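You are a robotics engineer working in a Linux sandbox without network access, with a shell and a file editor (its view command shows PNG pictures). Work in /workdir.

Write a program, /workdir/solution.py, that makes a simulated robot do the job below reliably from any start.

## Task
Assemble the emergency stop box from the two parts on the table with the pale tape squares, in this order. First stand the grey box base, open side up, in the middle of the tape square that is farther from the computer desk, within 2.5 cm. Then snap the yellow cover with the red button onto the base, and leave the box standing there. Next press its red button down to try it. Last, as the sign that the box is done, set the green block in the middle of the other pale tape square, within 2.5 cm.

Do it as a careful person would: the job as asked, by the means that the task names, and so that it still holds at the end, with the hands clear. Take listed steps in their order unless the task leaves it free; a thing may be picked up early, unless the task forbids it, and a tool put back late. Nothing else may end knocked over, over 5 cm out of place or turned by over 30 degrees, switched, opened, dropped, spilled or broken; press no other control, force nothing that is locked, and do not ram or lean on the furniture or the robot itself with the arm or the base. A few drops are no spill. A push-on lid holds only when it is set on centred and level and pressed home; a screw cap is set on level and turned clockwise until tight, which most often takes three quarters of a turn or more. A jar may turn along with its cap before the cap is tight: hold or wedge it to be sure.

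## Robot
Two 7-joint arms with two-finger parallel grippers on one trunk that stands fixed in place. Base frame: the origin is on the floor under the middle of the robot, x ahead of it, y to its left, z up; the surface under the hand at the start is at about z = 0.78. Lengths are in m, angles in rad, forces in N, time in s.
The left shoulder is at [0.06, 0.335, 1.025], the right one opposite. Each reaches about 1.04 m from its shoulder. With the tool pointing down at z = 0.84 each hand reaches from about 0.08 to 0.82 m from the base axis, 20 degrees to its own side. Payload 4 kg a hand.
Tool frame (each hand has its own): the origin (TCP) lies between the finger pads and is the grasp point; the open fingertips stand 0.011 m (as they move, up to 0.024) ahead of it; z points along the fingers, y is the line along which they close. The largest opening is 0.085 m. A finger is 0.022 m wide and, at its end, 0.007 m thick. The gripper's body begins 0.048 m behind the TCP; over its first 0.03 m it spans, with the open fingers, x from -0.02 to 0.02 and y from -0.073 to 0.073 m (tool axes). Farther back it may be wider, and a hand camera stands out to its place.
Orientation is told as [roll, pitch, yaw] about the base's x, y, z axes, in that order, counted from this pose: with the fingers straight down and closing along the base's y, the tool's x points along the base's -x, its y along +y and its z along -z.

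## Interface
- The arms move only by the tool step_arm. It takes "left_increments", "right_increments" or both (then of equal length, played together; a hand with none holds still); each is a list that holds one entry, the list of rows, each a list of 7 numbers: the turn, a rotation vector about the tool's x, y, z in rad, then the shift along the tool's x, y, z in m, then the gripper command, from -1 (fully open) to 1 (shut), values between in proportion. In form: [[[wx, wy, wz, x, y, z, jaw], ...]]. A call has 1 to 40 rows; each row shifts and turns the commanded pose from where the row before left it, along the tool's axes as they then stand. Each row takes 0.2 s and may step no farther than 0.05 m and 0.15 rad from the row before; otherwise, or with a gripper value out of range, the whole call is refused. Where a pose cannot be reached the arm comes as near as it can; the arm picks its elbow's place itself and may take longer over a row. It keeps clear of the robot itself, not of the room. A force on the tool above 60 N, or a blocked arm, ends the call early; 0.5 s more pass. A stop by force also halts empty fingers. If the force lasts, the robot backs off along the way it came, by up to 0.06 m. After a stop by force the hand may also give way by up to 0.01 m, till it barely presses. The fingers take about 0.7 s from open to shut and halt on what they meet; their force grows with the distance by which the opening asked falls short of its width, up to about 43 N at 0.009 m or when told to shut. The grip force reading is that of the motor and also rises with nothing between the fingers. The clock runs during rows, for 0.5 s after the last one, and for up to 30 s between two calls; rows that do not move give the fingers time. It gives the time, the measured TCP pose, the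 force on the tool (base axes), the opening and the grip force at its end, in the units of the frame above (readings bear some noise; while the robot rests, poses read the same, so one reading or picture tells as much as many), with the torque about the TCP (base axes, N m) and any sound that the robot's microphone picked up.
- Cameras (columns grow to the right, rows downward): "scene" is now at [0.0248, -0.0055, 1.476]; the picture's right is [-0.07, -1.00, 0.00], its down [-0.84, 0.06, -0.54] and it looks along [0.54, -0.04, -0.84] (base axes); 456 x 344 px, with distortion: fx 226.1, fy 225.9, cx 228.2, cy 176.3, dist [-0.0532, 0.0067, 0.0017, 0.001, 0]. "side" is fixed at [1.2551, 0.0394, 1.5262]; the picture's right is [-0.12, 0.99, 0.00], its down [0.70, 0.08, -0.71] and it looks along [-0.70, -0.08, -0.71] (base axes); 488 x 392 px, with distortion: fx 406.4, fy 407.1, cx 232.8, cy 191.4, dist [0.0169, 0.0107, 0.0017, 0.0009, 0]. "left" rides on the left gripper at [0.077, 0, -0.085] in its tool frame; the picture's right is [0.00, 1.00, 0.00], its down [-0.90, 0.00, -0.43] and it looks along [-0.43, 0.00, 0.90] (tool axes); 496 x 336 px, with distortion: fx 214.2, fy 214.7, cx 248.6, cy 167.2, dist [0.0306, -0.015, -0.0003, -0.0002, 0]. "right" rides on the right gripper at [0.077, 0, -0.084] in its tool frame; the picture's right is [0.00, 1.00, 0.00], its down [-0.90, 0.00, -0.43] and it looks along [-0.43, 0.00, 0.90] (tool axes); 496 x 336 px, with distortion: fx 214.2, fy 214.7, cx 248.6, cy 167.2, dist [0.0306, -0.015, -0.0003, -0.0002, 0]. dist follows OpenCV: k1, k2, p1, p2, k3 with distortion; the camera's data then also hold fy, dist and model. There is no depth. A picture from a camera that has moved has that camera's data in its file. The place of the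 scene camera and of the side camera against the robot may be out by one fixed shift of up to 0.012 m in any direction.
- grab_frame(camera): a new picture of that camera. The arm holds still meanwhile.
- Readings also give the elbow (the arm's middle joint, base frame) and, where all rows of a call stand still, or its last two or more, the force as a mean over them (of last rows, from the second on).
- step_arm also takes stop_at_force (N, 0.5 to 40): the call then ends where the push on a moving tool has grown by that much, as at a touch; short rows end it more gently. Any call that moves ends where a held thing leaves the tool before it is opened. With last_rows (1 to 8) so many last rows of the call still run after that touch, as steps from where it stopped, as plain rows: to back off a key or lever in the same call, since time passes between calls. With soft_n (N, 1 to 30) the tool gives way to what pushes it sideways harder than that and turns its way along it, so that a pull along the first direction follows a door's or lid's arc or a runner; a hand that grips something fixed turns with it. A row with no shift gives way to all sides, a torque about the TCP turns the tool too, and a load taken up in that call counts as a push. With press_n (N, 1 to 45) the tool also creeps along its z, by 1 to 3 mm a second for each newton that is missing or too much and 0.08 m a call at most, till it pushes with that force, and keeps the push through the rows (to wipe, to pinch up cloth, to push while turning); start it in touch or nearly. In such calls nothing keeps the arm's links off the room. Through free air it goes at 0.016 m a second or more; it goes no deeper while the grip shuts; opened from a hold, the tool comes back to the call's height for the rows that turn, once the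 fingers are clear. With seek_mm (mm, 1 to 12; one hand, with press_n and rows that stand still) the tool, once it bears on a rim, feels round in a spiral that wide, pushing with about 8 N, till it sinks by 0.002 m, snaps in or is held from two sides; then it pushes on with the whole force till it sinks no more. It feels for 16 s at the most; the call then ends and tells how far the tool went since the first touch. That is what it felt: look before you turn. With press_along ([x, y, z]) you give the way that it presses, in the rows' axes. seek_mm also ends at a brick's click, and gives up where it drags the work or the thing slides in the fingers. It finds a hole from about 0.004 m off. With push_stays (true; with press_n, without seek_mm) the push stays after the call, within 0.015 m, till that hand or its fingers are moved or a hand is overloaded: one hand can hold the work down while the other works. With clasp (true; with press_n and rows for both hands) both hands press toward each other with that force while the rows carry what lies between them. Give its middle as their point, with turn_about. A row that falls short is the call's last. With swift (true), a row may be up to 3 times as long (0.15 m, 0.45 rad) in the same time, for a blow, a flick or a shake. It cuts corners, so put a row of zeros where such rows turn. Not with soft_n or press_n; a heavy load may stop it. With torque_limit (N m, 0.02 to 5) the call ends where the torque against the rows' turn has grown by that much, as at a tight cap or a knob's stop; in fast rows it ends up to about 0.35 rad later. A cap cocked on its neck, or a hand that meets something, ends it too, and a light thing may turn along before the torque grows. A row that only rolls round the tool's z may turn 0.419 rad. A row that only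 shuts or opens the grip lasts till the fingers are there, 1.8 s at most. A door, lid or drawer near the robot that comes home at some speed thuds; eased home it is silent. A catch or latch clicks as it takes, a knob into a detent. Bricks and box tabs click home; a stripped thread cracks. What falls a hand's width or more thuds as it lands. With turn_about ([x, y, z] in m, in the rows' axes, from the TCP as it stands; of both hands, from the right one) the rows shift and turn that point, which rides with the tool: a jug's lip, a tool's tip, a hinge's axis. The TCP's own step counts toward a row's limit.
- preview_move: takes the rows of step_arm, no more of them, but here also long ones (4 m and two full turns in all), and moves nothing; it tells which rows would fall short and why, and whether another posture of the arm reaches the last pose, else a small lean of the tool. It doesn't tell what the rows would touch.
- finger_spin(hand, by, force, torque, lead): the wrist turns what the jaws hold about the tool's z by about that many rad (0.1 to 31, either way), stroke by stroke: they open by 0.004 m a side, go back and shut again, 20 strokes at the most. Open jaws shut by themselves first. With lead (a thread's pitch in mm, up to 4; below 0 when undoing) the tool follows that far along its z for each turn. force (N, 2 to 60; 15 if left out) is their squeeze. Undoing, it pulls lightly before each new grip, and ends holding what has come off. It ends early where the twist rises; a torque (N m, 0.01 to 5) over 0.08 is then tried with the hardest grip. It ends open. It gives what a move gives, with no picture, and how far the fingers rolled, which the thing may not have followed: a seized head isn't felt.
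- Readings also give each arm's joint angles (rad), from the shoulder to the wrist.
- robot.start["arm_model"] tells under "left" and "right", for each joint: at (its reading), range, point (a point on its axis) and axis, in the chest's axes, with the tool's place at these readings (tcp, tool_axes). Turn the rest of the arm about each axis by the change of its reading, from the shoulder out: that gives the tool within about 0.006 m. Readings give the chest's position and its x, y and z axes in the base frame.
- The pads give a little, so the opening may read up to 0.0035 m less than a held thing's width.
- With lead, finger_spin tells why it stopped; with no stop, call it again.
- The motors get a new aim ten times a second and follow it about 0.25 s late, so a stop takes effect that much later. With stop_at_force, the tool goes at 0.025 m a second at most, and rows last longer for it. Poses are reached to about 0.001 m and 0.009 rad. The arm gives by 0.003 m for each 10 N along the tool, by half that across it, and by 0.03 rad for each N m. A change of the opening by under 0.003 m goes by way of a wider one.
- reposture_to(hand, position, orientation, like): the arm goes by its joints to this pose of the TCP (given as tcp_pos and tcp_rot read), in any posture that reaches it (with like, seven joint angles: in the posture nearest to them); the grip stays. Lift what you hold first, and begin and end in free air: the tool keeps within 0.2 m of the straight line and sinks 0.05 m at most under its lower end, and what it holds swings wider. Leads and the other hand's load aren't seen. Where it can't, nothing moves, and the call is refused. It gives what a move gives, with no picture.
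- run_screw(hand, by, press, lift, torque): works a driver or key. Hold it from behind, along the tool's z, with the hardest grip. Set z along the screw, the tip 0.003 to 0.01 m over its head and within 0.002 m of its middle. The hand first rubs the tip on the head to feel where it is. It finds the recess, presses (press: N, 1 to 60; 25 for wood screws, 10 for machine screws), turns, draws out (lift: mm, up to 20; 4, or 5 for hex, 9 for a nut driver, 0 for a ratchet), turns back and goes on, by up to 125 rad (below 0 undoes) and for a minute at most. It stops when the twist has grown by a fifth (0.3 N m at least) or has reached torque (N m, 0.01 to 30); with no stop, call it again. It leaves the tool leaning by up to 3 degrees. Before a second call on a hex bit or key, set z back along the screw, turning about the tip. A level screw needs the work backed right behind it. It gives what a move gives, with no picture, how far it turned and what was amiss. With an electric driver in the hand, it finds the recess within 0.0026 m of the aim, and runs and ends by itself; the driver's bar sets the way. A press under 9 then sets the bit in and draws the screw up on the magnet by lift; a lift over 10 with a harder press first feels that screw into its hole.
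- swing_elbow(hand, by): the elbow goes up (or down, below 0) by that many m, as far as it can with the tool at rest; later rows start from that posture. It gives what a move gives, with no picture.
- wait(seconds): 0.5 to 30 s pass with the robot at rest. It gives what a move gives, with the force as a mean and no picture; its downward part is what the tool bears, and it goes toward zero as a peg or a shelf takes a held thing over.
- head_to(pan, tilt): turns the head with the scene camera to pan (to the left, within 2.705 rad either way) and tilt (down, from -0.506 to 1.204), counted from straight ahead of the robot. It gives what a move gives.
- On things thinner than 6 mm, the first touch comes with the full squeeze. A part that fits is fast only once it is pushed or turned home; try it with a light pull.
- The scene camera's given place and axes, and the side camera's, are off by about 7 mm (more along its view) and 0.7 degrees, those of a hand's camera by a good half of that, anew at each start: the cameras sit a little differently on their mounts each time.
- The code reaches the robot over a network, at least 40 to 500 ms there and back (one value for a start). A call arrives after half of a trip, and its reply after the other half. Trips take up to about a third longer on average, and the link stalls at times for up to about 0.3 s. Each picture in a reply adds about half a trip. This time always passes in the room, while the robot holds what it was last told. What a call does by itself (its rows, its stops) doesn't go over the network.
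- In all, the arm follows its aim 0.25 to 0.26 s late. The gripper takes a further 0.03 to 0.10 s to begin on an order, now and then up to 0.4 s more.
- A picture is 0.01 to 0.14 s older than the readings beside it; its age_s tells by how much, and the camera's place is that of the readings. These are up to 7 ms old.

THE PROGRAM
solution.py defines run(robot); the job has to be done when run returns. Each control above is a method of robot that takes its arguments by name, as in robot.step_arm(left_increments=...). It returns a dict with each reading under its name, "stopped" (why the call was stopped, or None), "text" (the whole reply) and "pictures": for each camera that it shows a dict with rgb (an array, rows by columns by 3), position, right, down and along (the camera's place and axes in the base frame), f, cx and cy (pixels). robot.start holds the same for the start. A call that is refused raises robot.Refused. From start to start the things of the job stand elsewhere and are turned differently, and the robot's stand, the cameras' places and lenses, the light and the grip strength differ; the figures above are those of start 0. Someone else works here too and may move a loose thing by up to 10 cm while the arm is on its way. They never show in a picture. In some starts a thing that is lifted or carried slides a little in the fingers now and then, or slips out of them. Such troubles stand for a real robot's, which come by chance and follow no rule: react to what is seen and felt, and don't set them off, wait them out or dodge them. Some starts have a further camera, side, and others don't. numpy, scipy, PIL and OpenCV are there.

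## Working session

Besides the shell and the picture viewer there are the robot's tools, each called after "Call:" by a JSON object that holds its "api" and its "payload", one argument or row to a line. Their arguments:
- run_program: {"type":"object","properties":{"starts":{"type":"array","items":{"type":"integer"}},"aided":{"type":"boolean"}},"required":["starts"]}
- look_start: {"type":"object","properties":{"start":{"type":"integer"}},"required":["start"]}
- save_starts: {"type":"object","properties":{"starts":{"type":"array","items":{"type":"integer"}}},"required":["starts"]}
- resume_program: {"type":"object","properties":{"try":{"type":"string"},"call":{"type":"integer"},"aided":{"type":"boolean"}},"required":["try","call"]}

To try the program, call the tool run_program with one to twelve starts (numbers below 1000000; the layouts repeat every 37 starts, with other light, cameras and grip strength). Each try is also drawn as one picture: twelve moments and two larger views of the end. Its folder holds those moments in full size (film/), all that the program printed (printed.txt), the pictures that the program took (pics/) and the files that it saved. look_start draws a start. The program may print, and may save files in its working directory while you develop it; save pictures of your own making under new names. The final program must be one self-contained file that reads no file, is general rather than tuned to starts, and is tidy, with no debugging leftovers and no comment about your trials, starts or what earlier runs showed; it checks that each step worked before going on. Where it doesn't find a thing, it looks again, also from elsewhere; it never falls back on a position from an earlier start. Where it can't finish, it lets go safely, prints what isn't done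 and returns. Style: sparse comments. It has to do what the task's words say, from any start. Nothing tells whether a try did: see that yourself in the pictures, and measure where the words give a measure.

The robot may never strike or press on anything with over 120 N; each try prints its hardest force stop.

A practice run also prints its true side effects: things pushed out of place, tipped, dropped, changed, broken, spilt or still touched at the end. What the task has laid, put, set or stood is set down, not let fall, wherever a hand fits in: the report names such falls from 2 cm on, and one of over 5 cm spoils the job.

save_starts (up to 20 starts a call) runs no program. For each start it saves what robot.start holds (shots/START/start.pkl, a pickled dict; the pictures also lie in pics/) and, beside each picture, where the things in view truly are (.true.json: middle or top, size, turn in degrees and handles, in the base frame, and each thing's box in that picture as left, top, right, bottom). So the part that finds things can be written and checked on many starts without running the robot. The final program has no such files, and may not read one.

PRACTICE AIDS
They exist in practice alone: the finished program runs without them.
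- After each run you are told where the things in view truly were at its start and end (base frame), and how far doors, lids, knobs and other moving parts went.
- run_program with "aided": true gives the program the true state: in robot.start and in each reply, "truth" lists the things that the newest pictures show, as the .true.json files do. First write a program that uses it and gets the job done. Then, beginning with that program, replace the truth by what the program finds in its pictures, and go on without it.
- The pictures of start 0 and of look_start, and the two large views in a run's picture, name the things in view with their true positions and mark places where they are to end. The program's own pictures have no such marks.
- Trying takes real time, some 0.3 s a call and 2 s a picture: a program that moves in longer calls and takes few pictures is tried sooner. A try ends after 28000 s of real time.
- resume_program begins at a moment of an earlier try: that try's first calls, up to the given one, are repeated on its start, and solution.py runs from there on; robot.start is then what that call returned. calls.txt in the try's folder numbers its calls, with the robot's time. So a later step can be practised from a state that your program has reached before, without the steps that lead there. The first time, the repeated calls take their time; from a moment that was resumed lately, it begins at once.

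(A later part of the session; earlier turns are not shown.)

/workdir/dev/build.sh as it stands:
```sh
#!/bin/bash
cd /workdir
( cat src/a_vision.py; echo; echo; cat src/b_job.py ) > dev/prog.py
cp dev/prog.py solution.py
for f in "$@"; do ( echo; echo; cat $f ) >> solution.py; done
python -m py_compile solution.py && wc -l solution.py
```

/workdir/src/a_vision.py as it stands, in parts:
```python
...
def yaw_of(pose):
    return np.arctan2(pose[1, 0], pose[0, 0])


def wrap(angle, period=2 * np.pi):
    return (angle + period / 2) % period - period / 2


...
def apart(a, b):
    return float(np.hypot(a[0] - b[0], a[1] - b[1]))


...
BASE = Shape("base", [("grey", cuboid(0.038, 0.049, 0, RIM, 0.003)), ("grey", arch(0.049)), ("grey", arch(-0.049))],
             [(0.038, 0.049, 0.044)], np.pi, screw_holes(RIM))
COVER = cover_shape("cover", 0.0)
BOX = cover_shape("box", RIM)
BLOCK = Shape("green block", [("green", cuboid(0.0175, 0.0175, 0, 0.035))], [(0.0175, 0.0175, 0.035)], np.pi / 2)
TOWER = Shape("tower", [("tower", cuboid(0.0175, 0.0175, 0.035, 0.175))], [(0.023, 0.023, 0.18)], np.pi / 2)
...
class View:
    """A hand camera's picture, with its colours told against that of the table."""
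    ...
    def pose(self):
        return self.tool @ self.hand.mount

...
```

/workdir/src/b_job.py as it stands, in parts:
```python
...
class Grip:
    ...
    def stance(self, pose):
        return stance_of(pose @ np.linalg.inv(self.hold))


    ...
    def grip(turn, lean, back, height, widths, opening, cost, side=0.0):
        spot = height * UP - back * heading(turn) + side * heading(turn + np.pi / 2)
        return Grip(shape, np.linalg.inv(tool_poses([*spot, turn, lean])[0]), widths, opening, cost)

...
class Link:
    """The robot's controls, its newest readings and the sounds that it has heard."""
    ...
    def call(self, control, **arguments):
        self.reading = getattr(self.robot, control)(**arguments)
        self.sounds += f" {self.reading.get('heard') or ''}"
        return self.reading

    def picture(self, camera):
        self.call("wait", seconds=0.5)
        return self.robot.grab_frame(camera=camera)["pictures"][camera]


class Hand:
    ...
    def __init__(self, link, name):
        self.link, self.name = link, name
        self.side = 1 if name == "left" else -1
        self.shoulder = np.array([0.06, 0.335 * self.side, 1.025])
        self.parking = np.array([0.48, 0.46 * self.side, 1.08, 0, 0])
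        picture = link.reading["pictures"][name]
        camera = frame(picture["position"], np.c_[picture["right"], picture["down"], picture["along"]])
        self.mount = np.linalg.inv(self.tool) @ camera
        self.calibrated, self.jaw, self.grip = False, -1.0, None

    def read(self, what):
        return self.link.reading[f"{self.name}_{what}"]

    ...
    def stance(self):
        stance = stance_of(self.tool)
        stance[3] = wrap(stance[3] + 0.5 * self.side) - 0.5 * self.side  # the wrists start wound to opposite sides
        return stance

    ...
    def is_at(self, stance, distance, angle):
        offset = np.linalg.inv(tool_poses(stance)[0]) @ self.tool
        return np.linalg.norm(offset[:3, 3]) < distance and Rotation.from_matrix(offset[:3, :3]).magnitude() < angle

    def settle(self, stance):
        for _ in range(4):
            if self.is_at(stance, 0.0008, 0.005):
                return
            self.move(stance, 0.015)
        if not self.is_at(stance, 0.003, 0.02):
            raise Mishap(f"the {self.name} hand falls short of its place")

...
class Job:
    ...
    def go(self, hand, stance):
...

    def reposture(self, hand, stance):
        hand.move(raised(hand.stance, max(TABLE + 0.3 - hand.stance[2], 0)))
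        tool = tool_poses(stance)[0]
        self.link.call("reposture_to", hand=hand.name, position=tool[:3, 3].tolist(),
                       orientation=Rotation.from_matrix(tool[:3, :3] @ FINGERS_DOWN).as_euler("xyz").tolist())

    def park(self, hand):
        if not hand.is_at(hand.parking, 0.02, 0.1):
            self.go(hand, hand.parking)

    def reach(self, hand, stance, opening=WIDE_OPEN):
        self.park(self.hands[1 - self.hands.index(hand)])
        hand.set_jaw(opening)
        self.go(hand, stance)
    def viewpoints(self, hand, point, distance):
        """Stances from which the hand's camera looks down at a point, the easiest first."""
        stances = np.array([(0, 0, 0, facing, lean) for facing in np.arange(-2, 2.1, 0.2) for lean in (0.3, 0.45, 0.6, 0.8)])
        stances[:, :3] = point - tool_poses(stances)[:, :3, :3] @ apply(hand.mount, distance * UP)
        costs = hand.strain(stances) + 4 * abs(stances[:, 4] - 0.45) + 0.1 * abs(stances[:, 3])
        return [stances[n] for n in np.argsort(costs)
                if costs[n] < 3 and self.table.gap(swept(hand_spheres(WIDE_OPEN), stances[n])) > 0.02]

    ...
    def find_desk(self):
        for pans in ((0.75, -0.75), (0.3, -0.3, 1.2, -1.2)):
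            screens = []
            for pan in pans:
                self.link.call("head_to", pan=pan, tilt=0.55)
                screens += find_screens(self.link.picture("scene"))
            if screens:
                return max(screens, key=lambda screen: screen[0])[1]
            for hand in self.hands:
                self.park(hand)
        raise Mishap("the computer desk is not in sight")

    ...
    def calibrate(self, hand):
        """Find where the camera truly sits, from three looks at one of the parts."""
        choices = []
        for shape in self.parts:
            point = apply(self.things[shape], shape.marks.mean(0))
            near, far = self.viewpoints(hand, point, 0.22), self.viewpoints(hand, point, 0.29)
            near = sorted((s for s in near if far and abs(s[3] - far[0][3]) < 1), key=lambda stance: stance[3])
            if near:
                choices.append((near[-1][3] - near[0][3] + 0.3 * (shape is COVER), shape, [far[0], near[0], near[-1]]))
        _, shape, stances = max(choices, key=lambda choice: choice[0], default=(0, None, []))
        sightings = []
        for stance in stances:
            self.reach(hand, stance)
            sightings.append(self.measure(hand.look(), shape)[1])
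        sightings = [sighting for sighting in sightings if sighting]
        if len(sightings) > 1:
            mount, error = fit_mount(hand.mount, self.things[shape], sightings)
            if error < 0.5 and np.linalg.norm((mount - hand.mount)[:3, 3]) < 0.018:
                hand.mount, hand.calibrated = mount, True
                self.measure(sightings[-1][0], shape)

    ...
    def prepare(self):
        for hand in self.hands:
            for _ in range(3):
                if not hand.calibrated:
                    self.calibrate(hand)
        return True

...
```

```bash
    p=T.plan(COVER,[(T.things[BASE]@twist([0,0,RIM,0,0,t]),0) for t in(0,np.pi)],(BASE,));out.append('| '+show(p,COVER))
    T.things[BOX]=T.things.pop(BASE);del T.things[COVER]
    p=T.plan(BLOCK,[(on_table(*o['block_sq'][:2],yaw),0) for yaw in np.arange(24)*np.pi/12]);out.append('| '+show(p,BLOCK))
    print(s,*out,round(time.time()-t0,1))
E
python dev/tp.py
```

```text
1155 solution.py
0 l c0.6 az-1.0 l0.70 e0.1>az-0.4 e0.0 | l c0.8 az-1.6 l0.60 e0.0>az-0.4 e0.3 | l c0.7 az-0.8 l0.85 e0.0>az-0.8 e0.0 1.3
1 r c0.0 az-0.3 l0.50 e0.0>az-0.4 e0.0 | l c0.8 az-1.6 l0.60 e0.0>az-0.4 e0.3 | l c0.4 az-0.2 l0.70 e0.1>az-1.0 e0.0 1.1
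2 l c0.6 az-0.9 l0.70 e0.0>az-0.3 e0.5 | r c0.0 az1.6 l0.50 e0.7>az-0.3 e0.0 | l c0.0 az-0.7 l0.50 e0.0>az-0.8 e0.0 1.0
3 l c0.6 az-1.3 l0.70 e3.3>az-0.3 e0.5 | r c0.0 az1.6 l0.50 e0.7>az-0.3 e0.0 | l c1.3 az0.5 l1.15 e0.8>az0.3 e0.0 1.3
4 l c0.6 az-0.1 l0.70 e1.3>az-0.0 e0.0 | l c0.0 az-1.6 l0.50 e0.0>az-0.0 e0.3 | l c0.0 az0.4 l0.50 e0.0>az0.5 e0.0 1.4
5 l c0.6 az-1.3 l0.70 e0.1>az-0.3 e0.5 | r c0.0 az1.6 l0.50 e0.7>az-0.3 e0.0 | l c0.0 az-0.5 l0.50 e0.1>az-0.8 e0.0 0.7
6 l c0.6 az-0.9 l0.70 e0.0>az-0.3 e0.5 | r c0.0 az1.6 l0.50 e0.7>az-0.3 e0.0 | l c0.0 az-0.7 l0.50 e0.0>az-0.8 e0.0 0.8
7 l c0.3 az-0.6 l0.60 e0.5>az-0.8 e0.0 | l c0.0 az-1.6 l0.50 e0.0>az-0.8 e0.0 | l c0.0 az0.5 l0.50 e0.3>az0.5 e0.0 0.9
8 r c0.0 az1.3 l0.50 e0.0>az0.0 e0.0 | r c0.0 az1.6 l0.50 e0.9>az-0.0 e0.0 | l c0.0 az-0.3 l0.50 e0.0>az0.3 e0.0 0.9
9 r c0.6 az0.8 l0.70 e0.0>az0.9 e0.0 | r c0.0 az1.6 l0.50 e0.5>az0.9 e0.0 | l c0.0 az-0.3 l0.50 e0.3>az0.5 e0.0 1.0
10 r c0.3 az0.3 l0.60 e0.1>az0.0 e0.0 | r c0.0 az1.6 l0.50 e0.5>az-0.0 e0.0 | l c0.0 az0.3 l0.50 e0.3>az-0.8 e0.0 0.8
11 l c0.6 az0.2 l0.70 e0.5>az-0.1 e0.0 | r c0.0 az1.6 l0.50 e0.5>az-0.1 e0.1 | l c0.0 az0.3 l0.50 e0.0>az0.5 e0.0 1.0
12 r c0.0 az1.8 l0.50 e0.4>az0.5 e0.0 | r c0.0 az1.6 l0.50 e0.7>az0.5 e0.0 | l c0.0 az0.1 l0.50 e0.0>az-0.8 e0.0 0.8
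13 r c0.5 az0.7 l0.35 e0.0>az0.0 e0.0 | r c0.0 az1.6 l0.50 e0.7>az-0.0 e0.0 | l c1.3 az-0.8 l1.15 e0.9>az-0.3 e0.0 0.8
14 r c0.3 az1.2 l0.60 e0.0>az0.3 e0.0 | r c0.0 az1.6 l0.50 e0.8>az0.3 e0.3 | l c1.0 az-0.9 l1.00 e0.3>az0.0 e0.0 0.8
15 r c0.0 az1.2 l0.50 e0.0>az0.4 e0.0 | r c0.0 az1.6 l0.50 e0.5>az0.4 e0.0 | l c0.0 az-0.3 l0.50 e0.0>az0.5 e0.0 0.7
16 r c0.0 az1.5 l0.50 e0.3>az0.5 e0.0 | r c0.0 az1.6 l0.50 e0.8>az0.5 e0.0 | l c0.0 az-0.1 l0.50 e0.0>az-0.8 e0.0 0.7
17 l c0.6 az0.3 l0.70 e0.0>az-0.5 e0.0 | r c0.0 az1.6 l0.50 e0.9>az-0.5 e0.0 | l c0.0 az-0.8 l0.50 e0.0>az0.3 e0.0 0.9
18 r c1.5 az0.3 l0.80 e0.1>az-0.3 e0.0 | r c0.0 az1.6 l0.50 e0.8>az-0.3 e0.0 | r c0.0 az1.1 l0.50 e0.0>az0.0 e0.0 0.9
19 r c0.0 az1.2 l0.50 e0.0>az0.4 e0.0 | r c0.0 az1.6 l0.50 e0.5>az0.4 e0.0 | l c0.0 az-0.6 l0.50 e0.0>az0.5 e0.0 0.9
20 l c1.5 az-0.9 l0.80 e0.0>az-0.4 e0.2 | r c0.0 az1.6 l0.50 e0.8>az-0.4 e0.0 | l c0.4 az0.3 l0.70 e0.0>az-0.8 e0.0 0.7
21 r c0.0 az1.0 l0.50 e0.0>az0.4 e0.0 | r c0.0 az1.6 l0.50 e0.5>az0.4 e0.0 | l c0.4 az-0.3 l0.70 e0.0>az-0.8 e0.0 0.7
22 r c0.0 az1.8 l0.50 e0.3>az0.0 e0.0 | r c0.0 az1.6 l0.50 e0.7>az-0.0 e0.0 | l c0.0 az-0.7 l0.50 e0.0>az0.5 e0.0 0.8
23 r c0.0 az1.4 l0.50 e0.0>az0.5 e0.0 | r c0.0 az1.6 l0.50 e0.8>az0.5 e0.0 | l c1.3 az-0.6 l1.15 e0.1>az-0.0 e0.0 1.0
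24 r c0.0 az-0.7 l0.50 e0.5>az0.5 e0.0 | r c0.0 az1.6 l0.50 e0.8>az0.5 e0.0 | l c0.0 az-0.7 l0.50 e0.0>az0.3 e0.0 0.8
25 l c0.0 az-0.8 l0.50 e0.0>az-0.7 e0.0 | l c0.0 az-1.6 l0.50 e0.0>az-0.7 e0.0 | l c0.0 az0.3 l0.50 e0.0>az-0.8 e0.0 0.9
26 l c0.6 az-0.3 l0.70 e0.3>az-0.1 e0.0 | r c0.0 az1.6 l0.50 e0.5>az-0.1 e0.1 | l c0.0 az-0.7 l0.50 e0.0>az0.5 e0.0 0.9
27 r c0.0 az-0.2 l0.50 e0.0>az0.0 e0.0 | r c0.0 az1.6 l0.50 e0.9>az-0.0 e0.0 | l c0.0 az-0.7 l0.50 e0.0>az0.3 e0.0 1.0
28 r c0.0 az-0.6 l0.50 e0.4>az0.5 e0.0 | r c0.0 az1.6 l0.50 e0.7>az0.5 e0.0 | l c0.0 az-0.0 l0.50 e0.0>az-0.8 e0.0 0.7
29 l c0.6 az-0.7 l0.70 e0.0>az-0.3 e0.5 | r c0.0 az1.6 l0.50 e0.7>az-0.3 e0.0 | l c0.0 az-0.3 l0.50 e0.0>az-0.8 e0.0 0.7
30 l c1.5 az-0.6 l0.80 e0.2>az-0.4 e0.2 | r c0.0 az1.6 l0.50 e0.8>az-0.4 e0.0 | l c0.7 az0.4 l0.85 e0.1>az-0.8 e0.0 0.7
31 l c1.9 az-0.9 l0.95 e0.0>az-0.3 e1.5 | r c0.0 az1.6 l0.50 e1.2>az-0.3 e0.9 | l c1.0 az-0.7 l1.00 e0.2>az-0.0 e0.0 0.7
32 r c0.0 az-0.1 l0.50 e0.0>az0.5 e0.0 | r c0.0 az1.6 l0.50 e0.7>az0.5 e0.0 | l c0.0 az0.3 l0.50 e0.0>az-0.8 e0.0 0.9
33 l c0.6 az-0.8 l0.70 e0.0>az-0.3 e0.5 | r c0.0 az1.6 l0.50 e0.7>az-0.3 e0.0 | l c1.0 az-0.4 l1.00 e0.2>az0.0 e0.0 0.7
34 r c0.0 az0.8 l0.50 e0.0>az0.0 e0.0 | r c0.0 az1.6 l0.50 e0.9>az-0.0 e0.0 | r c0.0 az1.0 l0.50 e0.0>az-0.0 e0.0 0.8
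35 l c1.9 az-1.3 l0.95 e0.4>az-0.3 e0.5 | r c0.8 az1.6 l0.60 e0.9>az-0.3 e0.6 | l c0.4 az-0.8 l0.70 e0.0>az0.3 e0.0 0.7
36 l c1.5 az-0.7 l0.80 e0.3>az-0.4 e0.2 | r c0.0 az1.6 l0.50 e0.8>az-0.4 e0.0 | l c1.3 az0.3 l1.15 e0.3>az0.0 e0.0 0.8
```

```bash
cd /workdir; cat > dev/log.py <<'E'
import pickle, time, traceback
np.set_printoptions(precision=3, suppress=True, linewidth=200)
_D = dict(truth={}, views=[], link=None, out=[])
_N = {BASE: 'switch box base', COVER: 'switch box cover', BOX: 'switch box base', BLOCK: 'green wooden block', TOWER: 'blue wooden block'}
_print = print
def _log(*a):
    t = _D['link'].reading['time_s'] if _D['link'] else 0
    _D['out'].append(f"{t:6.1f} " + ' '.join(str(x) for x in a))
def print(*a):
    _log('PRINT', *a); _print(_D['out'][-1][:150])
def _tr(d):
    t = d.get('truth')
    if t: _D['truth'].update({x['name']: x for x in (t['things'] if isinstance(t, dict) else t)})
def _err(shape, pose):
    t = _D['truth'].get(_N[shape])
    if pose is None: return None
    if not t: return pose[:3, 3]
    return np.round(np.r_[(pose[:2, 3] - t['centre'][:2]) * 1000, np.degrees(wrap(yaw_of(pose) - np.radians(t['yaw']), shape.period))], 1), 'tilt', t.get('tilt'), t['centre']
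def _picture(self, camera):
    _D['link'] = self
    self.call("wait", seconds=0.5)
    d = self.robot.grab_frame(camera=camera); _tr(d)
    return d["pictures"][camera]
Link.picture = _picture
def _look(self):
    p = self.link.picture(self.name)
    _D['views'].append(dict(t=self.link.reading['time_s'], hand=self.name, picture=p, tool=self.tool, mount=self.mount, opening=self.opening, calibrated=self.calibrated,
                            hold=self.grip and self.grip.hold, held=self.grip and self.grip.shape.name, truth=dict(_D['truth'])))
    return View(p, self)
Hand.look = _look
def _wrap(owner, name, fmt):
    f = getattr(owner, name) if owner else globals()[name]
    def g(*a, **k):
        r = f(*a, **k); s = fmt(r, *a, **k)
        if s is not None: _log(name, *s)
        return r
    setattr(owner, name, g) if owner else globals().__setitem__(name, g)
_wrap(None, 'find', lambda r, v, sh, *a: (sh.name, f'#{len(_D["views"])-1}', _err(sh, r), r is not None and round(match(v, sh, r), 2)))
_wrap(None, 'fit_standing', lambda r, v, sh, *a: (sh.name, _err(sh, r[0]), r[1] and len(r[1][1])))
_wrap(None, 'fit_mount', lambda r, m, *a: ((np.linalg.inv(m) @ r[0])[:3, 3] * 1000, round(r[1], 2)))
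_wrap(None, 'fit_held', lambda r, v, sh, g: (sh.name, f'#{len(_D["views"])-1}', None) if r is None else (sh.name, f'#{len(_D["views"])-1}', 'slid', np.round((r - g)[:3, 3] * 1000, 1), cv2.Rodrigues(r[:3, :3] @ g[:3, :3].T)[0].ravel(), _err(sh, v.tool @ r), round(match([v], sh, v.tool @ r), 2)))
_wrap(None, 'find_squares', lambda r, v: r)
_wrap(None, 'find_screens', lambda r, p: r)
_wrap(Table, 'plan', lambda r, T, sh, *a: (sh.name, None) if r is None else (sh.name, r[0].name, r[1].stance(T.things[sh]), r[1].stance(r[2]), r[1].cost))
_wrap(Table, 'route', lambda r, T, h, e: (h.name, len(r), e) + ((np.array(r),) if len(r) > 1 else ()))
_wrap(Hand, 'set_jaw', lambda r, h, o: (h.name, o, h.opening))
_wrap(Job, 'lower', lambda r, *a: (round(r, 4),))
_wrap(Job, 'push_home', lambda r, *a: (r,))
_mv = Hand.move
def _move(self, stance, step=0.04, touch=None):
    try:
        r = _mv(self, stance, step, touch)
    except Mishap as m:
        _log('   move!', self.name, self.stance, self.opening, m); raise
    e = self.stance - stance
    if touch or abs(e[:3]).max() > 0.005 or abs(e[3:]).max() > 0.02 or self.link.reading.get('heard'):
        _log('   move', self.name, touch, r, self.stance, 'err', e, 'F', self.read('wrist_force'), 'q', self.read('joint angles'), self.link.reading.get('heard'))
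    return r
Hand.move = _move
_m = match
def match(views, shape, pose):
    r = _m(views, shape, pose)
    import sys
    if sys._getframe(1).f_code.co_name == 'pick': _log('preclose', shape.name, f'#{len(_D["views"])-1}', round(r, 2))
    return r
_run = run
def run(robot):
    _tr(robot.start); t0 = time.process_time()
    try:
        _run(robot)
    except Exception:
        _log(traceback.format_exc()); _print(traceback.format_exc()[-600:])
    _log('cpu', time.process_time() - t0)
    open('log.txt', 'w').write('\n'.join(_D['out']) + '\n'); pickle.dump(_D['views'], open('views.pkl', 'wb'))
E
dev/build.sh dev/log.py
```

```text
1231 solution.py
```

Call:
{"api": "run_program", "payload": {
  "starts": [8],
  "aided": true
}}

```text
start 8: the program ran to its end; ended at 238 s after 148 calls; force stops 0; side effects: none; picture: runs/010_start8/film.png
truly, at the start (base frame, m): switch box base middle [0.73, 0.063, 0.802], turned 163.0 degrees; near tape square top [0.781, -0.163, 0.78], turned 0.0 degrees; red stop button middle [0.62, -0.22, 0.845], slid to 0.0 (shut 0.0, open 0.004); green wooden block middle [0.851, 0.221, 0.797], turned -17.0 degrees; far tape square top [0.618, 0.145, 0.78], turned 0.0 degrees; switch box cover middle [0.62, -0.22, 0.803], turned 0.0 degrees; orange wooden block middle [0.577, -0.556, 0.802], turned -7.0 degrees; white wooden block middle [0.641, -0.554, 0.802], turned 5.0 degrees
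truly, at the end (base frame, m): switch box base middle [0.779, -0.162, 0.802], turned 120.0 degrees; near tape square top [0.781, -0.163, 0.78], turned 0.0 degrees; red stop button middle [0.779, -0.162, 0.859], slid to 0.0045 (shut 0.0, open 0.004); green wooden block middle [0.621, 0.148, 0.797], turned 15.0 degrees; far tape square top [0.618, 0.145, 0.78], turned 0.0 degrees; orange wooden block middle [0.577, -0.556, 0.802], turned -7.0 degrees; white wooden block middle [0.641, -0.554, 0.802], turned 5.0 degrees; yellow wooden block middle [0.575, -0.626, 0.802], turned 4.0 degrees; block tray middle [0.655, -0.59, 0.793], turned 0.0 degrees; yellow wooden block middle [0.81, -0.465, 0.797], turned 22.0 degrees
truly, parts that move: red stop button slides from 0 (shut) to 4 (open) mm: 0 at the start, 0 to 4.5 on the way, 4.5 at the end; contact actuator slides from 0 (shut) to 4 (open) mm: -0 at the start, -0 to 3.5 on the way, 3.4 at the end; pendant enabling bar slides from 0 (shut) to 2 (open) mm: -0 at the start, -0 to -0 on the way, -0 at the end; pendant speed key slides from 0 (shut) to 2 (open) mm: -0 at the start, -0 to -0 on the way, -0 at the end; pendant home key slides from 0 (shut) to 2 (open) mm: -0 at the start, -0 to -0 on the way, -0 at the end
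 238.2 PRINT The job is done.
```

```bash
cd /workdir; cut -c1-230 runs/010_start8/log.txt
```

```text
   3.5 find_screens (np.float64(317.8352272727273), array([1.121, 0.82 , 1.03 ])) (np.float64(333.16279069767444), array([0.663, 0.782, 1.03 ]))
   7.1 find_screens
   7.1 route left 1 [0.58 0.2  1.08 0.   0.42]
  15.0 route left 1 [0.68 0.17 1.08 0.   0.75]
  17.8 route left 1 [0.48 0.46 1.08 0.   0.  ]
  20.7 route right 1 [ 0.58 -0.2   1.08 -0.    0.42]
  28.3 route right 1 [ 0.68 -0.17  1.08 -0.    0.75]
  31.1 route right 1 [ 0.48 -0.46  1.08  0.    0.  ]
  33.9 find base #3 (array([ 0.5, -1. , -0.2]), 'tilt', 0, [0.73, 0.063, 0.802]) 0.86
  33.9 find cover #3 (array([ 0. , -2. ,  0.8]), 'tilt', 0, [0.62, -0.22, 0.803]) 0.81
  33.9 find green block #3 (array([ 2. ,  1. , -1.3]), 'tilt', 0, [0.851, 0.221, 0.797]) 0.79
  33.9 find tower #3 (array([1. , 0. , 2.1]), 'tilt', 0, [0.917, 0.272, 0.937]) 0.88
  33.9 find_squares [0.619 0.148 0.   ] [ 0.779 -0.161 -0.03 ]
  33.9 set_jaw left 0.085 0.0853
  33.9 route left 1 [ 0.597 -0.198  1.002 -0.8    0.45 ]
  47.5 find cover #4 (array([-0.5,  0. ,  0. ]), 'tilt', 0, [0.62, -0.22, 0.803]) 0.95
  47.5 fit_standing cover (array([-1.1, -0.2, -0.2]), 'tilt', 0, [0.62, -0.22, 0.803]) 4
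  47.5 set_jaw left 0.085 0.0853
  47.5 route left 1 [ 0.636 -0.155  0.914 -1.8    0.8  ]
  52.3 find cover #5 (array([-0.5,  0.5, -0.8]), 'tilt', 0, [0.62, -0.22, 0.803]) 0.92
  52.3 fit_standing cover (array([-0.5,  1.7, -0.3]), 'tilt', 0, [0.62, -0.22, 0.803]) 4
  52.3 set_jaw left 0.085 0.0853
  52.3 route left 1 [ 0.572 -0.232  0.925  0.2    0.6  ]
  58.9 find cover #6 (array([-1. , -1. , -0.8]), 'tilt', 0, [0.62, -0.22, 0.803]) 0.94
  58.9 fit_standing cover (array([-0.8, -1.1, -0.5]), 'tilt', 0, [0.62, -0.22, 0.803]) 4
  58.9 fit_mount [-0.734 -0.837  2.319] 0.1
  58.9 find cover #6 (array([-0.5,  0. ,  0. ]), 'tilt', 0, [0.62, -0.22, 0.803]) 0.94
  58.9 fit_standing cover (array([ 0.1,  0.1, -0.4]), 'tilt', 0, [0.62, -0.22, 0.803]) 4
  58.9 route left 1 [0.48 0.46 1.08 0.   0.  ]
  65.0 set_jaw right 0.085 0.0855
  65.0 route right 1 [ 0.589 -0.205  1.001 -0.4    0.45 ]
  68.3 find cover #7 (array([ 0. , -3. ,  0.3]), 'tilt', 0, [0.62, -0.22, 0.803]) 0.94
  68.3 fit_standing cover (array([ 0.7, -2.8,  0.1]), 'tilt', 0, [0.62, -0.22, 0.803]) 4
  68.3 set_jaw right 0.085 0.0855
  68.3 route right 1 [ 0.615 -0.186  0.931 -1.4    0.45 ]
  73.2 find cover #8 (array([-2. , -1.5, -0.3]), 'tilt', 0, [0.62, -0.22, 0.803]) 0.94
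  73.2 fit_standing cover (array([-2. , -1.5,  0.1]), 'tilt', 0, [0.62, -0.22, 0.803]) 4
  73.2 set_jaw right 0.085 0.0855
  73.2 route right 1 [ 0.555 -0.246  0.913  0.4    0.8  ]
  79.8 find cover #9 (array([ 1.5, -2. ,  0. ]), 'tilt', 0, [0.62, -0.22, 0.803]) 0.8
  79.8 fit_standing cover (array([-0.3, -2.3,  0.1]), 'tilt', 0, [0.62, -0.22, 0.803]) 4
  79.8 fit_mount [-1.628 -0.711  5.527] 0.14
  79.8 find cover #9 (array([ 0. ,  0. , -1.1]), 'tilt', 0, [0.62, -0.22, 0.803]) 0.79
  79.8 fit_standing cover (array([-0.3, -0. ,  0.2]), 'tilt', 0, [0.62, -0.22, 0.803]) 4
  79.8 plan base right [0.728 0.052 0.803 1.271 0.5  ] [ 0.77  -0.166  0.803  0.524  0.5  ] 0.0
  79.8 set_jaw right 0.085 0.0855
  79.8 route right 1 [0.713 0.005 0.915 1.271 0.5  ]
  85.3 find base #10 (array([-0.5,  0. ,  0.6]), 'tilt', 0, [0.73, 0.063, 0.802]) 0.96
  85.3 fit_standing base (array([-0.1, -0.1,  0.2]), 'tilt', 0, [0.73, 0.063, 0.802]) 4
  94.0    move right 3 False [0.727 0.054 0.802 1.279 0.498] err [ 0.     0.001 -0.001  0.002 -0.002] F [0.0, 1.1, -1.0] q [0.646, 1.227, 0.833, 0.871, 1.822, -1.183, -1.71] None
  98.6 preclose base #11 0.92
 100.7 set_jaw right 0 0.0758
 102.2 route right 2 [ 0.77  -0.166  0.821  0.524  0.5  ] [[ 0.727  0.053  0.821  1.274  0.51 ]
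 [ 0.77  -0.166  0.821  0.524  0.5  ]]
 107.6 fit_held base #12 slid [0.9 0.1 0.8] [ 0.    -0.01  -0.004] (array([0.2, 0.1, 0.4]), 'tilt', 1, [0.78, -0.16, 0.822]) 0.91
 111.9    move right 2.5 True [ 0.77  -0.167  0.802  0.518  0.51 ] err [ 0.001 -0.     0.011 -0.001  0.002] F [1.2, -0.2, 1.1] q [0.6, 1.122, 0.962, 1.33, 1.677, -0.927, -1.902] None
 113.1 lower -0.0004
 114.1 set_jaw right 0.085 0.0852
 117.3 find base #13 (array([-0.5,  0. , -0.5]), 'tilt', 0, [0.779, -0.162, 0.802]) 0.95
 117.3 fit_standing base (array([-0.5, -0. , -0.1]), 'tilt', 0, [0.779, -0.162, 0.802]) 4
 117.3 plan cover right [ 0.62  -0.239  0.815  1.574  0.5  ] [ 0.762 -0.171  0.834  0.522  0.5  ] 0.0
 117.3 set_jaw right 0.085 0.0852
 117.3 route right 1 [ 0.62  -0.289  0.915  1.574  0.5  ]
 121.9 find cover #14 (array([ 0. , -0.5,  0.3]), 'tilt', 0, [0.62, -0.22, 0.803]) 0.94
 121.9 fit_standing cover (array([ 0.1, -0.3, -0. ]), 'tilt', 0, [0.62, -0.22, 0.803]) 4
 131.2    move right 3 False [ 0.619 -0.241  0.816  1.574  0.499] err [-0.001 -0.002  0.001  0.003 -0.001] F [-0.2, -0.8, 0.4] q [0.298, 0.993, 0.778, 1.419, 1.99, -1.372, -0.784] None
 135.8 preclose cover #15 0.81
 137.7 set_jaw right 0 0.076
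 139.2 route right 3 [ 0.785 -0.291  0.833  0.522  0.5  ] [[ 0.702 -0.335  0.834  1.047  0.501]
 [ 0.785 -0.291  0.834  0.522  0.5  ]
 [ 0.785 -0.291  0.833  0.522  0.5  ]]
 144.3 route right 2 [ 0.785 -0.291  0.873  0.522  0.5  ] [[ 0.785 -0.291  0.873  0.52   0.492]
 [ 0.785 -0.291  0.873  0.522  0.5  ]]
 147.7 fit_held cover #16 slid [0.  0.1 1.8] [ 0.002 -0.004 -0.003] (array([ 0.7, -0.1,  0.5]), 'tilt', 0, [0.801, -0.281, 0.86]) 0.82
 147.7 find base #16 (array([-0.5, -0.5,  0.1]), 'tilt', 0, [0.779, -0.162, 0.802]) 0.88
 147.7 fit_standing base (array([-0.1, -0.7, -0.2]), 'tilt', 0, [0.779, -0.162, 0.802]) 4
 152.8 fit_held cover #17 slid [ 0.  -0.1 -0. ] [0.002 0.001 0.001] (array([ 0.4, -0.5, -0.1]), 'tilt', 0, [0.779, -0.163, 0.861]) 0.82
 159.0    move right 6 False [ 0.761 -0.172  0.841  0.51   0.501] err [-0.001  0.     0.    -0.007 -0.002] F [-0.3, 0.1, -0.8] q [0.613, 1.047, 0.976, 1.346, 1.766, -0.951, -1.957] None
 162.0    move right 12 True [ 0.762 -0.172  0.835  0.51   0.503] err [0.001 0.001 0.017 0.    0.002] F [-1.0, 0.0, 0.4] q [0.611, 1.054, 0.967, 1.346, 1.759, -0.939, -1.948] snap
 163.1 push_home True
 164.1 set_jaw right 0.085 0.0851
 166.9 find box #18 (array([0. , 0.5, 0.9]), 'tilt', 0, [0.779, -0.163, 0.802]) 0.79
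 166.9 fit_standing box (array([-0.2,  0.6, -0.5]), 'tilt', 0, [0.779, -0.163, 0.802]) 4
 166.9 set_jaw right 0.085 0.0851
 166.9 route right 1 [ 0.746 -0.163  0.976 -0.     0.45 ]
 170.6 find box #19 (array([0. , 0.5, 0.1]), 'tilt', 0, [0.779, -0.163, 0.802]) 0.93
 170.6 fit_standing box (array([-0.2,  0.2, -0.3]), 'tilt', 0, [0.779, -0.163, 0.802]) 4
 170.6 route right 1 [ 0.777 -0.163  0.948  0.002  0.3  ]
 174.0 set_jaw right 0 0.0
 181.0    move right 12 True [ 0.779 -0.164  0.905 -0.001  0.304] err [ 0.001 -0.001  0.017 -0.003  0.004] F [-0.4, 0.3, 2.1] q [0.628, 1.134, 1.211, 0.876, 2.073, -1.299, -2.96] click
 184.2 set_jaw right 0.085 0.0852
 184.2 route right 1 [ 0.746 -0.164  0.976 -0.     0.45 ]
 186.6 find box #20 (array([0.5, 0. , 0.9]), 'tilt', 0, [0.779, -0.162, 0.802]) 0.92
 186.6 fit_standing box (array([ 0. , -0.4, -0. ]), 'tilt', 0, [0.779, -0.162, 0.802]) 4
 186.6 route right 1 [ 0.48 -0.46  1.08  0.    0.  ]
 190.3 set_jaw left 0.085 0.0853
 190.3 route left 1 [ 0.585  0.147  0.953 -0.     0.45 ]
 193.9 find_squares [0.619 0.147 0.   ]
 193.9 plan green block left [ 0.85   0.223  0.809 -0.32   0.7  ] [0.616 0.146 0.809 0.262 0.7  ] 0.3999999999999999
 196.4 set_jaw left 0.07 0.0706
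 196.4 route left 1 [ 0.802  0.239  0.915 -0.32   0.7  ]
 200.2 find green block #22 (array([ 0. ,  1. , -0.5]), 'tilt', 0, [0.851, 0.221, 0.797]) 0.9
 210.3    move left 3 False [ 0.847  0.223  0.809 -0.309  0.696] err [-0.001  0.     0.    -0.004 -0.004] F [0.8, -0.2, -0.7] q [0.023, 1.019, -0.108, 1.246, -0.358, 0.215, 0.588] None
 214.9 preclose green block #23 0.91
 216.6 set_jaw left 0 0.0352
 218.0 route left 1 [0.616 0.146 0.827 0.262 0.7  ]
 222.7 fit_held green block #24 slid [-3.5  0.  -2.2] [-0.   -0.15 -0.  ] (array([-3.9, -1. ,  0.2]), 'tilt', 0, [0.619, 0.148, 0.816]) 0.99
 229.4    move left 2.5 True [0.616 0.146 0.81  0.262 0.841] err [ 0.     0.     0.013 -0.001  0.002] F [0.0, -0.6, 0.3] q [1.054, 0.904, 0.628, 2.0, -0.935, -0.258, -0.047] None
 230.5 lower 0.0005
 231.8 set_jaw left 0.07 0.0711
 234.9 find green block #25 (array([1. , 0. , 1.4]), 'tilt', 0, [0.621, 0.148, 0.797]) 0.89
 234.9 route left 1 [0.48 0.46 1.08 0.   0.  ]
 238.2 PRINT The job is done.
 238.2 cpu 24.429216992
```

View /workdir/runs/010_start8/film.png

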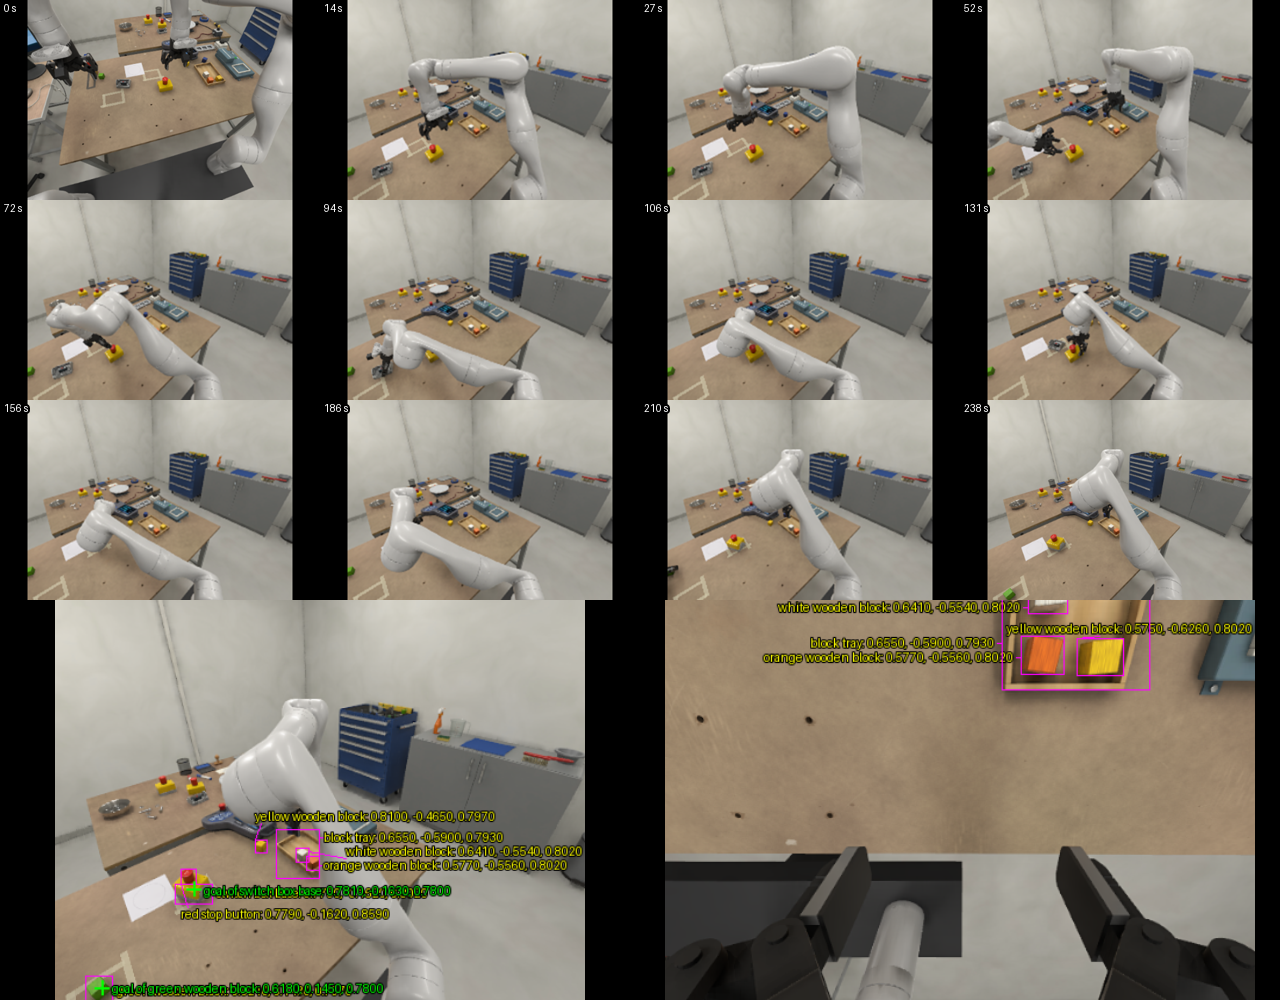

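```bash
cd /workdir; python - <<'E'
import pickle
d=pickle.load(open('shots/0/start.pkl','rb'))
m=d['arm_model']['right']
print(m if not isinstance(m,dict) else {k:v for k,v in m.items()})
E
python - <<'E'
s=open('/workdir/src/b_job.py').read()
s=s.replace("""        for _ in range(4):
            if self.is_at(stance, 0.0008, 0.005):
                return""","""        for _ in range(3):
            if self.is_at(stance, 0.0012, 0.01):
                return""")
s=s.replace("""            if screens:
                return""","""            self.link.call("head_to", pan=0, tilt=0.85)
            if screens:
                return""")
s=s.replace("""            near, far = self.viewpoints(hand, point, 0.22), self.viewpoints(hand, point, 0.29)
            near = sorted((s for s in near if far and abs(s[3] - far[0][3]) < 1), key=lambda stance: stance[3])
            if near:
                choices.append((near[-1][3] - near[0][3] + 0.3 * (shape is COVER), shape, [far[0], near[0], near[-1]]))
""","""            near, far = self.viewpoints(hand, point, 0.22), self.viewpoints(hand, point, 0.29)
            if near and far:
                first, last = (min(near, key=lambda stance: round(abs(stance[3] - far[0][3] - turn), 2)) for turn in (-0.6, 0.6))
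                choices.append((last[3] - first[3] - apart(point, hand.shoulder), shape, [first, far[0], last]))
""")
s=s.replace("""        if not hand.is_at(hand.parking, 0.02, 0.1):
            self.go(hand, hand.parking)
""","""        if not hand.is_at(hand.parking, 0.02, 0.1):
            self.go(hand, hand.parking)
            hand.rest_angles = hand.rest_angles or hand.read("joint angles")
            if abs(np.subtract(hand.read("joint angles"), hand.rest_angles)).max() > 1:
                self.reposture(hand, hand.parking, like=hand.rest_angles)
""")
s=s.replace("def reposture(self, hand, stance):","def reposture(self, hand, stance, **options):")
s=s.replace("""as_euler("xyz").tolist())""","""as_euler("xyz").tolist(), **options)""")
s=s.replace("self.calibrated, self.jaw, self.grip = False, -1.0, None","self.calibrated, self.jaw, self.grip, self.rest_angles = False, -1.0, None, None")
open('/workdir/src/b_job.py','w').write(s)
s=open('/workdir/dev/log.py').read()
s=s.replace("_mv = Hand.move","_wrap(Job, 'park', lambda r, J, h: (h.name, h.read('joint angles')))\n_wrap(Job, 'reposture', lambda r, J, h, *a, **k: (h.name, h.read('joint angles')))\n_mv = Hand.move")
open('/workdir/dev/log.py','w').write(s)
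E
dev/build.sh dev/log.py
```

```text
{'at': [-0.53337, 0.37001, -1.27618, 1.4488, 0.35343, 1.57917, 2.42234], 'range': [[-3.05433, 3.05433], [-2.19911, 2.19911], [-3.05433, 3.05433], [0.03491, 2.53073], [-3.05433, 3.05433], [-2.04204, 2.04204], [-3.05433, 3.05433]], 'point': [[0.06, -0.33, -0.1284], [0.0573, -0.3346, 0.0], [0.1195, -0.3788, 0.1961], [0.1811, -0.413, 0.3945], [0.3339, -0.2712, 0.3986], [0.4135, -0.2012, 0.3996], [0.4135, -0.2011, 0.2321]], 'axis': [[0.0, 0.0, 1.0], [0.5085, 0.8611, 0.0], [-0.3114, 0.1839, -0.9323], [-0.6206, 0.7037, 0.346], [-0.7522, -0.6589, -0.0092], [-0.6589, 0.7522, -0.0001], [-0.0006, -0.0004, 1.0]], 'slides': [False, False, False, False, False, False, False], 'tcp': [0.4135, -0.201, 0.0901], 'tool_axes': [[-1.0, -0.0001, -0.0006], [-0.0001, 1.0, 0.0004], [0.0006, 0.0004, -1.0]]}
1237 solution.py
```

Call:
{"api": "run_program", "payload": {
  "starts": [0,3,6,13,31,35],
  "aided": true
}}

```text
start 0: the program ran to its end; ended at 252 s after 137 calls; force stops 0; side effects: none; picture: runs/011_start0/film.png
truly, at the start (base frame, m): switch box base middle [0.518, -0.04, 0.802], turned -148.0 degrees; near tape square top [0.731, -0.213, 0.78], turned 0.0 degrees; red stop button middle [0.57, -0.27, 0.845], slid to 0.0 (shut 0.0, open 0.004); green wooden block middle [0.899, 0.188, 0.797], turned -136.0 degrees; far tape square top [0.568, 0.095, 0.78], turned 0.0 degrees; contact actuator middle [0.518, -0.04, 0.808], slid to -0.0 (shut 0.0, open 0.004); switch box cover middle [0.57, -0.27, 0.803], turned 0.0 degrees
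truly, at the end (base frame, m): switch box base middle [0.728, -0.209, 0.802], turned -113.0 degrees; near tape square top [0.731, -0.213, 0.78], turned 0.0 degrees; red stop button middle [0.728, -0.209, 0.859], slid to 0.0044 (shut 0.0, open 0.004); green wooden block middle [0.568, 0.099, 0.797], turned 169.0 degrees; far tape square top [0.568, 0.095, 0.78], turned 0.0 degrees; orange wooden block middle [0.527, -0.606, 0.802], turned -7.0 degrees; white wooden block middle [0.591, -0.604, 0.802], turned 5.0 degrees; yellow wooden block middle [0.525, -0.676, 0.802], turned 4.0 degrees; block tray middle [0.605, -0.64, 0.793], turned 0.0 degrees; yellow wooden block middle [0.76, -0.515, 0.797], turned 22.0 degrees; switch box cover middle [0.728, -0.209, 0.822], turned 66.0 degrees
truly, parts that move: red stop button slides from 0 (shut) to 4 (open) mm: 0 at the start, 0 to 4.5 on the way, 4.4 at the end; contact actuator slides from 0 (shut) to 4 (open) mm: -0 at the start, -0 to -0 on the way, -0 at the end
 252.4 PRINT The job is done.

start 3: the program ran to its end; ended at 248 s after 135 calls; force stops 0; side effects: none; picture: runs/011_start3/film.png
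truly, at the start (base frame, m): switch box base middle [0.802, 0.268, 0.802], turned 13.0 degrees; near tape square top [0.831, -0.113, 0.78], turned 0.0 degrees; red stop button middle [0.67, -0.17, 0.845], slid to 0.0 (shut 0.0, open 0.004); green wooden block middle [0.958, 0.238, 0.797], turned -60.0 degrees; far tape square top [0.668, 0.195, 0.78], turned 0.0 degrees; switch box cover middle [0.67, -0.17, 0.803], turned 0.0 degrees; contact actuator middle [0.802, 0.268, 0.808], slid to -0.0 (shut 0.0, open 0.004)
truly, at the end (base frame, m): switch box base middle [0.835, -0.108, 0.802], turned 75.0 degrees; near tape square top [0.831, -0.113, 0.78], turned 0.0 degrees; red stop button middle [0.835, -0.108, 0.859], slid to 0.0044 (shut 0.0, open 0.004); green wooden block middle [0.671, 0.198, 0.797], turned -90.0 degrees; far tape square top [0.668, 0.195, 0.78], turned 0.0 degrees; orange wooden block middle [0.627, -0.506, 0.802], turned -7.0 degrees; yellow wooden block middle [0.625, -0.576, 0.802], turned 4.0 degrees; white wooden block middle [0.691, -0.504, 0.802], turned 5.0 degrees; block tray middle [0.705, -0.54, 0.793], turned 0.0 degrees
truly, parts that move: red stop button slides from 0 (shut) to 4 (open) mm: 0 at the start, 0 to 4.5 on the way, 4.4 at the end; contact actuator slides from 0 (shut) to 4 (open) mm: -0 at the start, -0 to 3.5 on the way, 3.4 at the end
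 248.3 PRINT The job is done.

start 6: the program ran to its end; ended at 225 s after 130 calls; force stops 0; side effects: none; picture: runs/011_start6/film.png
truly, at the start (base frame, m): switch box base middle [0.722, 0.126, 0.802], turned -141.0 degrees; near tape square top [0.831, -0.113, 0.78], turned 0.0 degrees; red stop button middle [0.67, -0.17, 0.845], slid to 0.0 (shut 0.0, open 0.004); green wooden block middle [0.768, 0.015, 0.797], turned -128.0 degrees; far tape square top [0.668, 0.195, 0.78], turned 0.0 degrees; switch box cover middle [0.67, -0.17, 0.803], turned 0.0 degrees; contact actuator middle [0.722, 0.126, 0.808], slid to -0.0 (shut 0.0, open 0.004)
truly, at the end (base frame, m): switch box base middle [0.831, -0.104, 0.802], turned -105.0 degrees; near tape square top [0.831, -0.113, 0.78], turned 0.0 degrees; red stop button middle [0.831, -0.104, 0.859], slid to 0.0044 (shut 0.0, open 0.004); green wooden block middle [0.673, 0.197, 0.797], turned -135.0 degrees; far tape square top [0.668, 0.195, 0.78], turned 0.0 degrees; orange wooden block middle [0.627, -0.506, 0.802], turned -7.0 degrees; yellow wooden block middle [0.625, -0.576, 0.802], turned 4.0 degrees; white wooden block middle [0.691, -0.504, 0.802], turned 5.0 degrees; block tray middle [0.705, -0.54, 0.793], turned 0.0 degrees
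truly, parts that move: red stop button slides from 0 (shut) to 4 (open) mm: 0 at the start, 0 to 4.5 on the way, 4.4 at the end; contact actuator slides from 0 (shut) to 4 (open) mm: -0 at the start, -0 to 3.5 on the way, 3.4 at the end
 225.0 PRINT The job is done.

start 13: the program ran to its end; ended at 247 s after 130 calls; force stops 0; side effects: none; picture: runs/011_start13/film.png
truly, at the start (base frame, m): switch box base middle [0.552, 0.058, 0.802], turned 132.0 degrees; near tape square top [0.781, -0.113, 0.78], turned 0.0 degrees; red stop button middle [0.62, -0.17, 0.845], slid to 0.0 (shut 0.0, open 0.004); green wooden block middle [0.944, 0.209, 0.797], turned 43.0 degrees; far tape square top [0.618, 0.195, 0.78], turned 0.0 degrees; contact actuator middle [0.552, 0.058, 0.808], slid to -0.0 (shut 0.0, open 0.004); switch box cover middle [0.62, -0.17, 0.803], turned 0.0 degrees
truly, at the end (base frame, m): switch box base middle [0.782, -0.106, 0.802], turned 119.0 degrees; near tape square top [0.781, -0.113, 0.78], turned 0.0 degrees; red stop button middle [0.782, -0.106, 0.86], slid to 0.0045 (shut 0.0, open 0.004); green wooden block middle [0.619, 0.198, 0.797], turned -11.0 degrees; far tape square top [0.618, 0.195, 0.78], turned 0.0 degrees; orange wooden block middle [0.577, -0.506, 0.802], turned -7.0 degrees; yellow wooden block middle [0.575, -0.576, 0.802], turned 4.0 degrees; white wooden block middle [0.641, -0.504, 0.802], turned 5.0 degrees; block tray middle [0.655, -0.54, 0.793], turned 0.0 degrees; yellow wooden block middle [0.81, -0.415, 0.797], turned 22.0 degrees
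truly, parts that move: red stop button slides from 0 (shut) to 4 (open) mm: 0 at the start, 0 to 4.5 on the way, 4.5 at the end; contact actuator slides from 0 (shut) to 4 (open) mm: -0 at the start, -0 to 3.5 on the way, 3.4 at the end; pendant enabling bar slides from 0 (shut) to 2 (open) mm: -0 at the start, -0 to -0 on the way, -0 at the end; pendant stop button slides from 0 (shut) to 4 (open) mm: 0 at the start, 0 to 0 on the way, 0 at the end
 247.3 PRINT The job is done.

start 31: the program ran to its end; ended at 247 s after 132 calls; force stops 0; side effects: none; picture: runs/011_start31/film.png
truly, at the start (base frame, m): switch box base middle [0.734, 0.024, 0.802], turned 38.0 degrees; near tape square top [0.881, -0.163, 0.78], turned 0.0 degrees; red stop button middle [0.72, -0.22, 0.845], slid to 0.0 (shut 0.0, open 0.004); green wooden block middle [0.947, 0.091, 0.797], turned 142.0 degrees; far tape square top [0.718, 0.145, 0.78], turned 0.0 degrees; switch box cover middle [0.72, -0.22, 0.803], turned 0.0 degrees; contact actuator middle [0.734, 0.024, 0.808], slid to -0.0 (shut 0.0, open 0.004)
truly, at the end (base frame, m): switch box base middle [0.881, -0.162, 0.802], turned 76.0 degrees; near tape square top [0.881, -0.163, 0.78], turned 0.0 degrees; red stop button middle [0.881, -0.162, 0.859], slid to 0.0045 (shut 0.0, open 0.004); green wooden block middle [0.717, 0.15, 0.797], turned 135.0 degrees; far tape square top [0.718, 0.145, 0.78], turned 0.0 degrees; orange wooden block middle [0.677, -0.556, 0.802], turned -7.0 degrees; yellow wooden block middle [0.675, -0.626, 0.802], turned 4.0 degrees; white wooden block middle [0.741, -0.554, 0.802], turned 5.0 degrees; block tray middle [0.755, -0.59, 0.793], turned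 0.0 degrees
truly, parts that move: red stop button slides from 0 (shut) to 4 (open) mm: 0 at the start, 0 to 4.5 on the way, 4.5 at the end; contact actuator slides from 0 (shut) to 4 (open) mm: -0 at the start, -0 to 3.5 on the way, 3.4 at the end; pendant enabling bar slides from 0 (shut) to 2 (open) mm: -0 at the start, -0 to -0 on the way, -0 at the end; pendant speed key slides from 0 (shut) to 2 (open) mm: -0 at the start, -0 to -0 on the way, -0 at the end
 246.7 PRINT The job is done.

start 35: the program ran to its end; ended at 226 s after 138 calls; force stops 0; side effects: none; picture: runs/011_start35/film.png
truly, at the start (base frame, m): switch box base middle [0.774, 0.148, 0.802], turned -163.0 degrees; near tape square top [0.881, -0.113, 0.78], turned 0.0 degrees; red stop button middle [0.72, -0.17, 0.845], slid to 0.0 (shut 0.0, open 0.004); green wooden block middle [0.865, 0.16, 0.797], turned 133.0 degrees; far tape square top [0.718, 0.195, 0.78], turned 0.0 degrees; switch box cover middle [0.72, -0.17, 0.803], turned 0.0 degrees
truly, at the end (base frame, m): switch box base middle [0.871, -0.105, 0.802], turned -105.0 degrees; near tape square top [0.881, -0.113, 0.78], turned 0.0 degrees; red stop button middle [0.871, -0.105, 0.859], slid to 0.0044 (shut 0.0, open 0.004); green wooden block middle [0.718, 0.198, 0.797], turned 135.0 degrees; far tape square top [0.718, 0.195, 0.78], turned 0.0 degrees; orange wooden block middle [0.677, -0.506, 0.802], turned -7.0 degrees; yellow wooden block middle [0.675, -0.576, 0.802], turned 4.0 degrees; white wooden block middle [0.741, -0.504, 0.802], turned 5.0 degrees; block tray middle [0.755, -0.54, 0.793], turned 0.0 degrees
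truly, parts that move: red stop button slides from 0 (shut) to 4 (open) mm: 0 at the start, 0 to 4.5 on the way, 4.4 at the end; contact actuator slides from 0 (shut) to 4 (open) mm: -0 at the start, -0 to 3.5 on the way, 3.4 at the end; pendant enabling bar slides from 0 (shut) to 2 (open) mm: -0 at the start, -0 to -0 on the way, -0 at the end
 226.3 PRINT The job is done.
```

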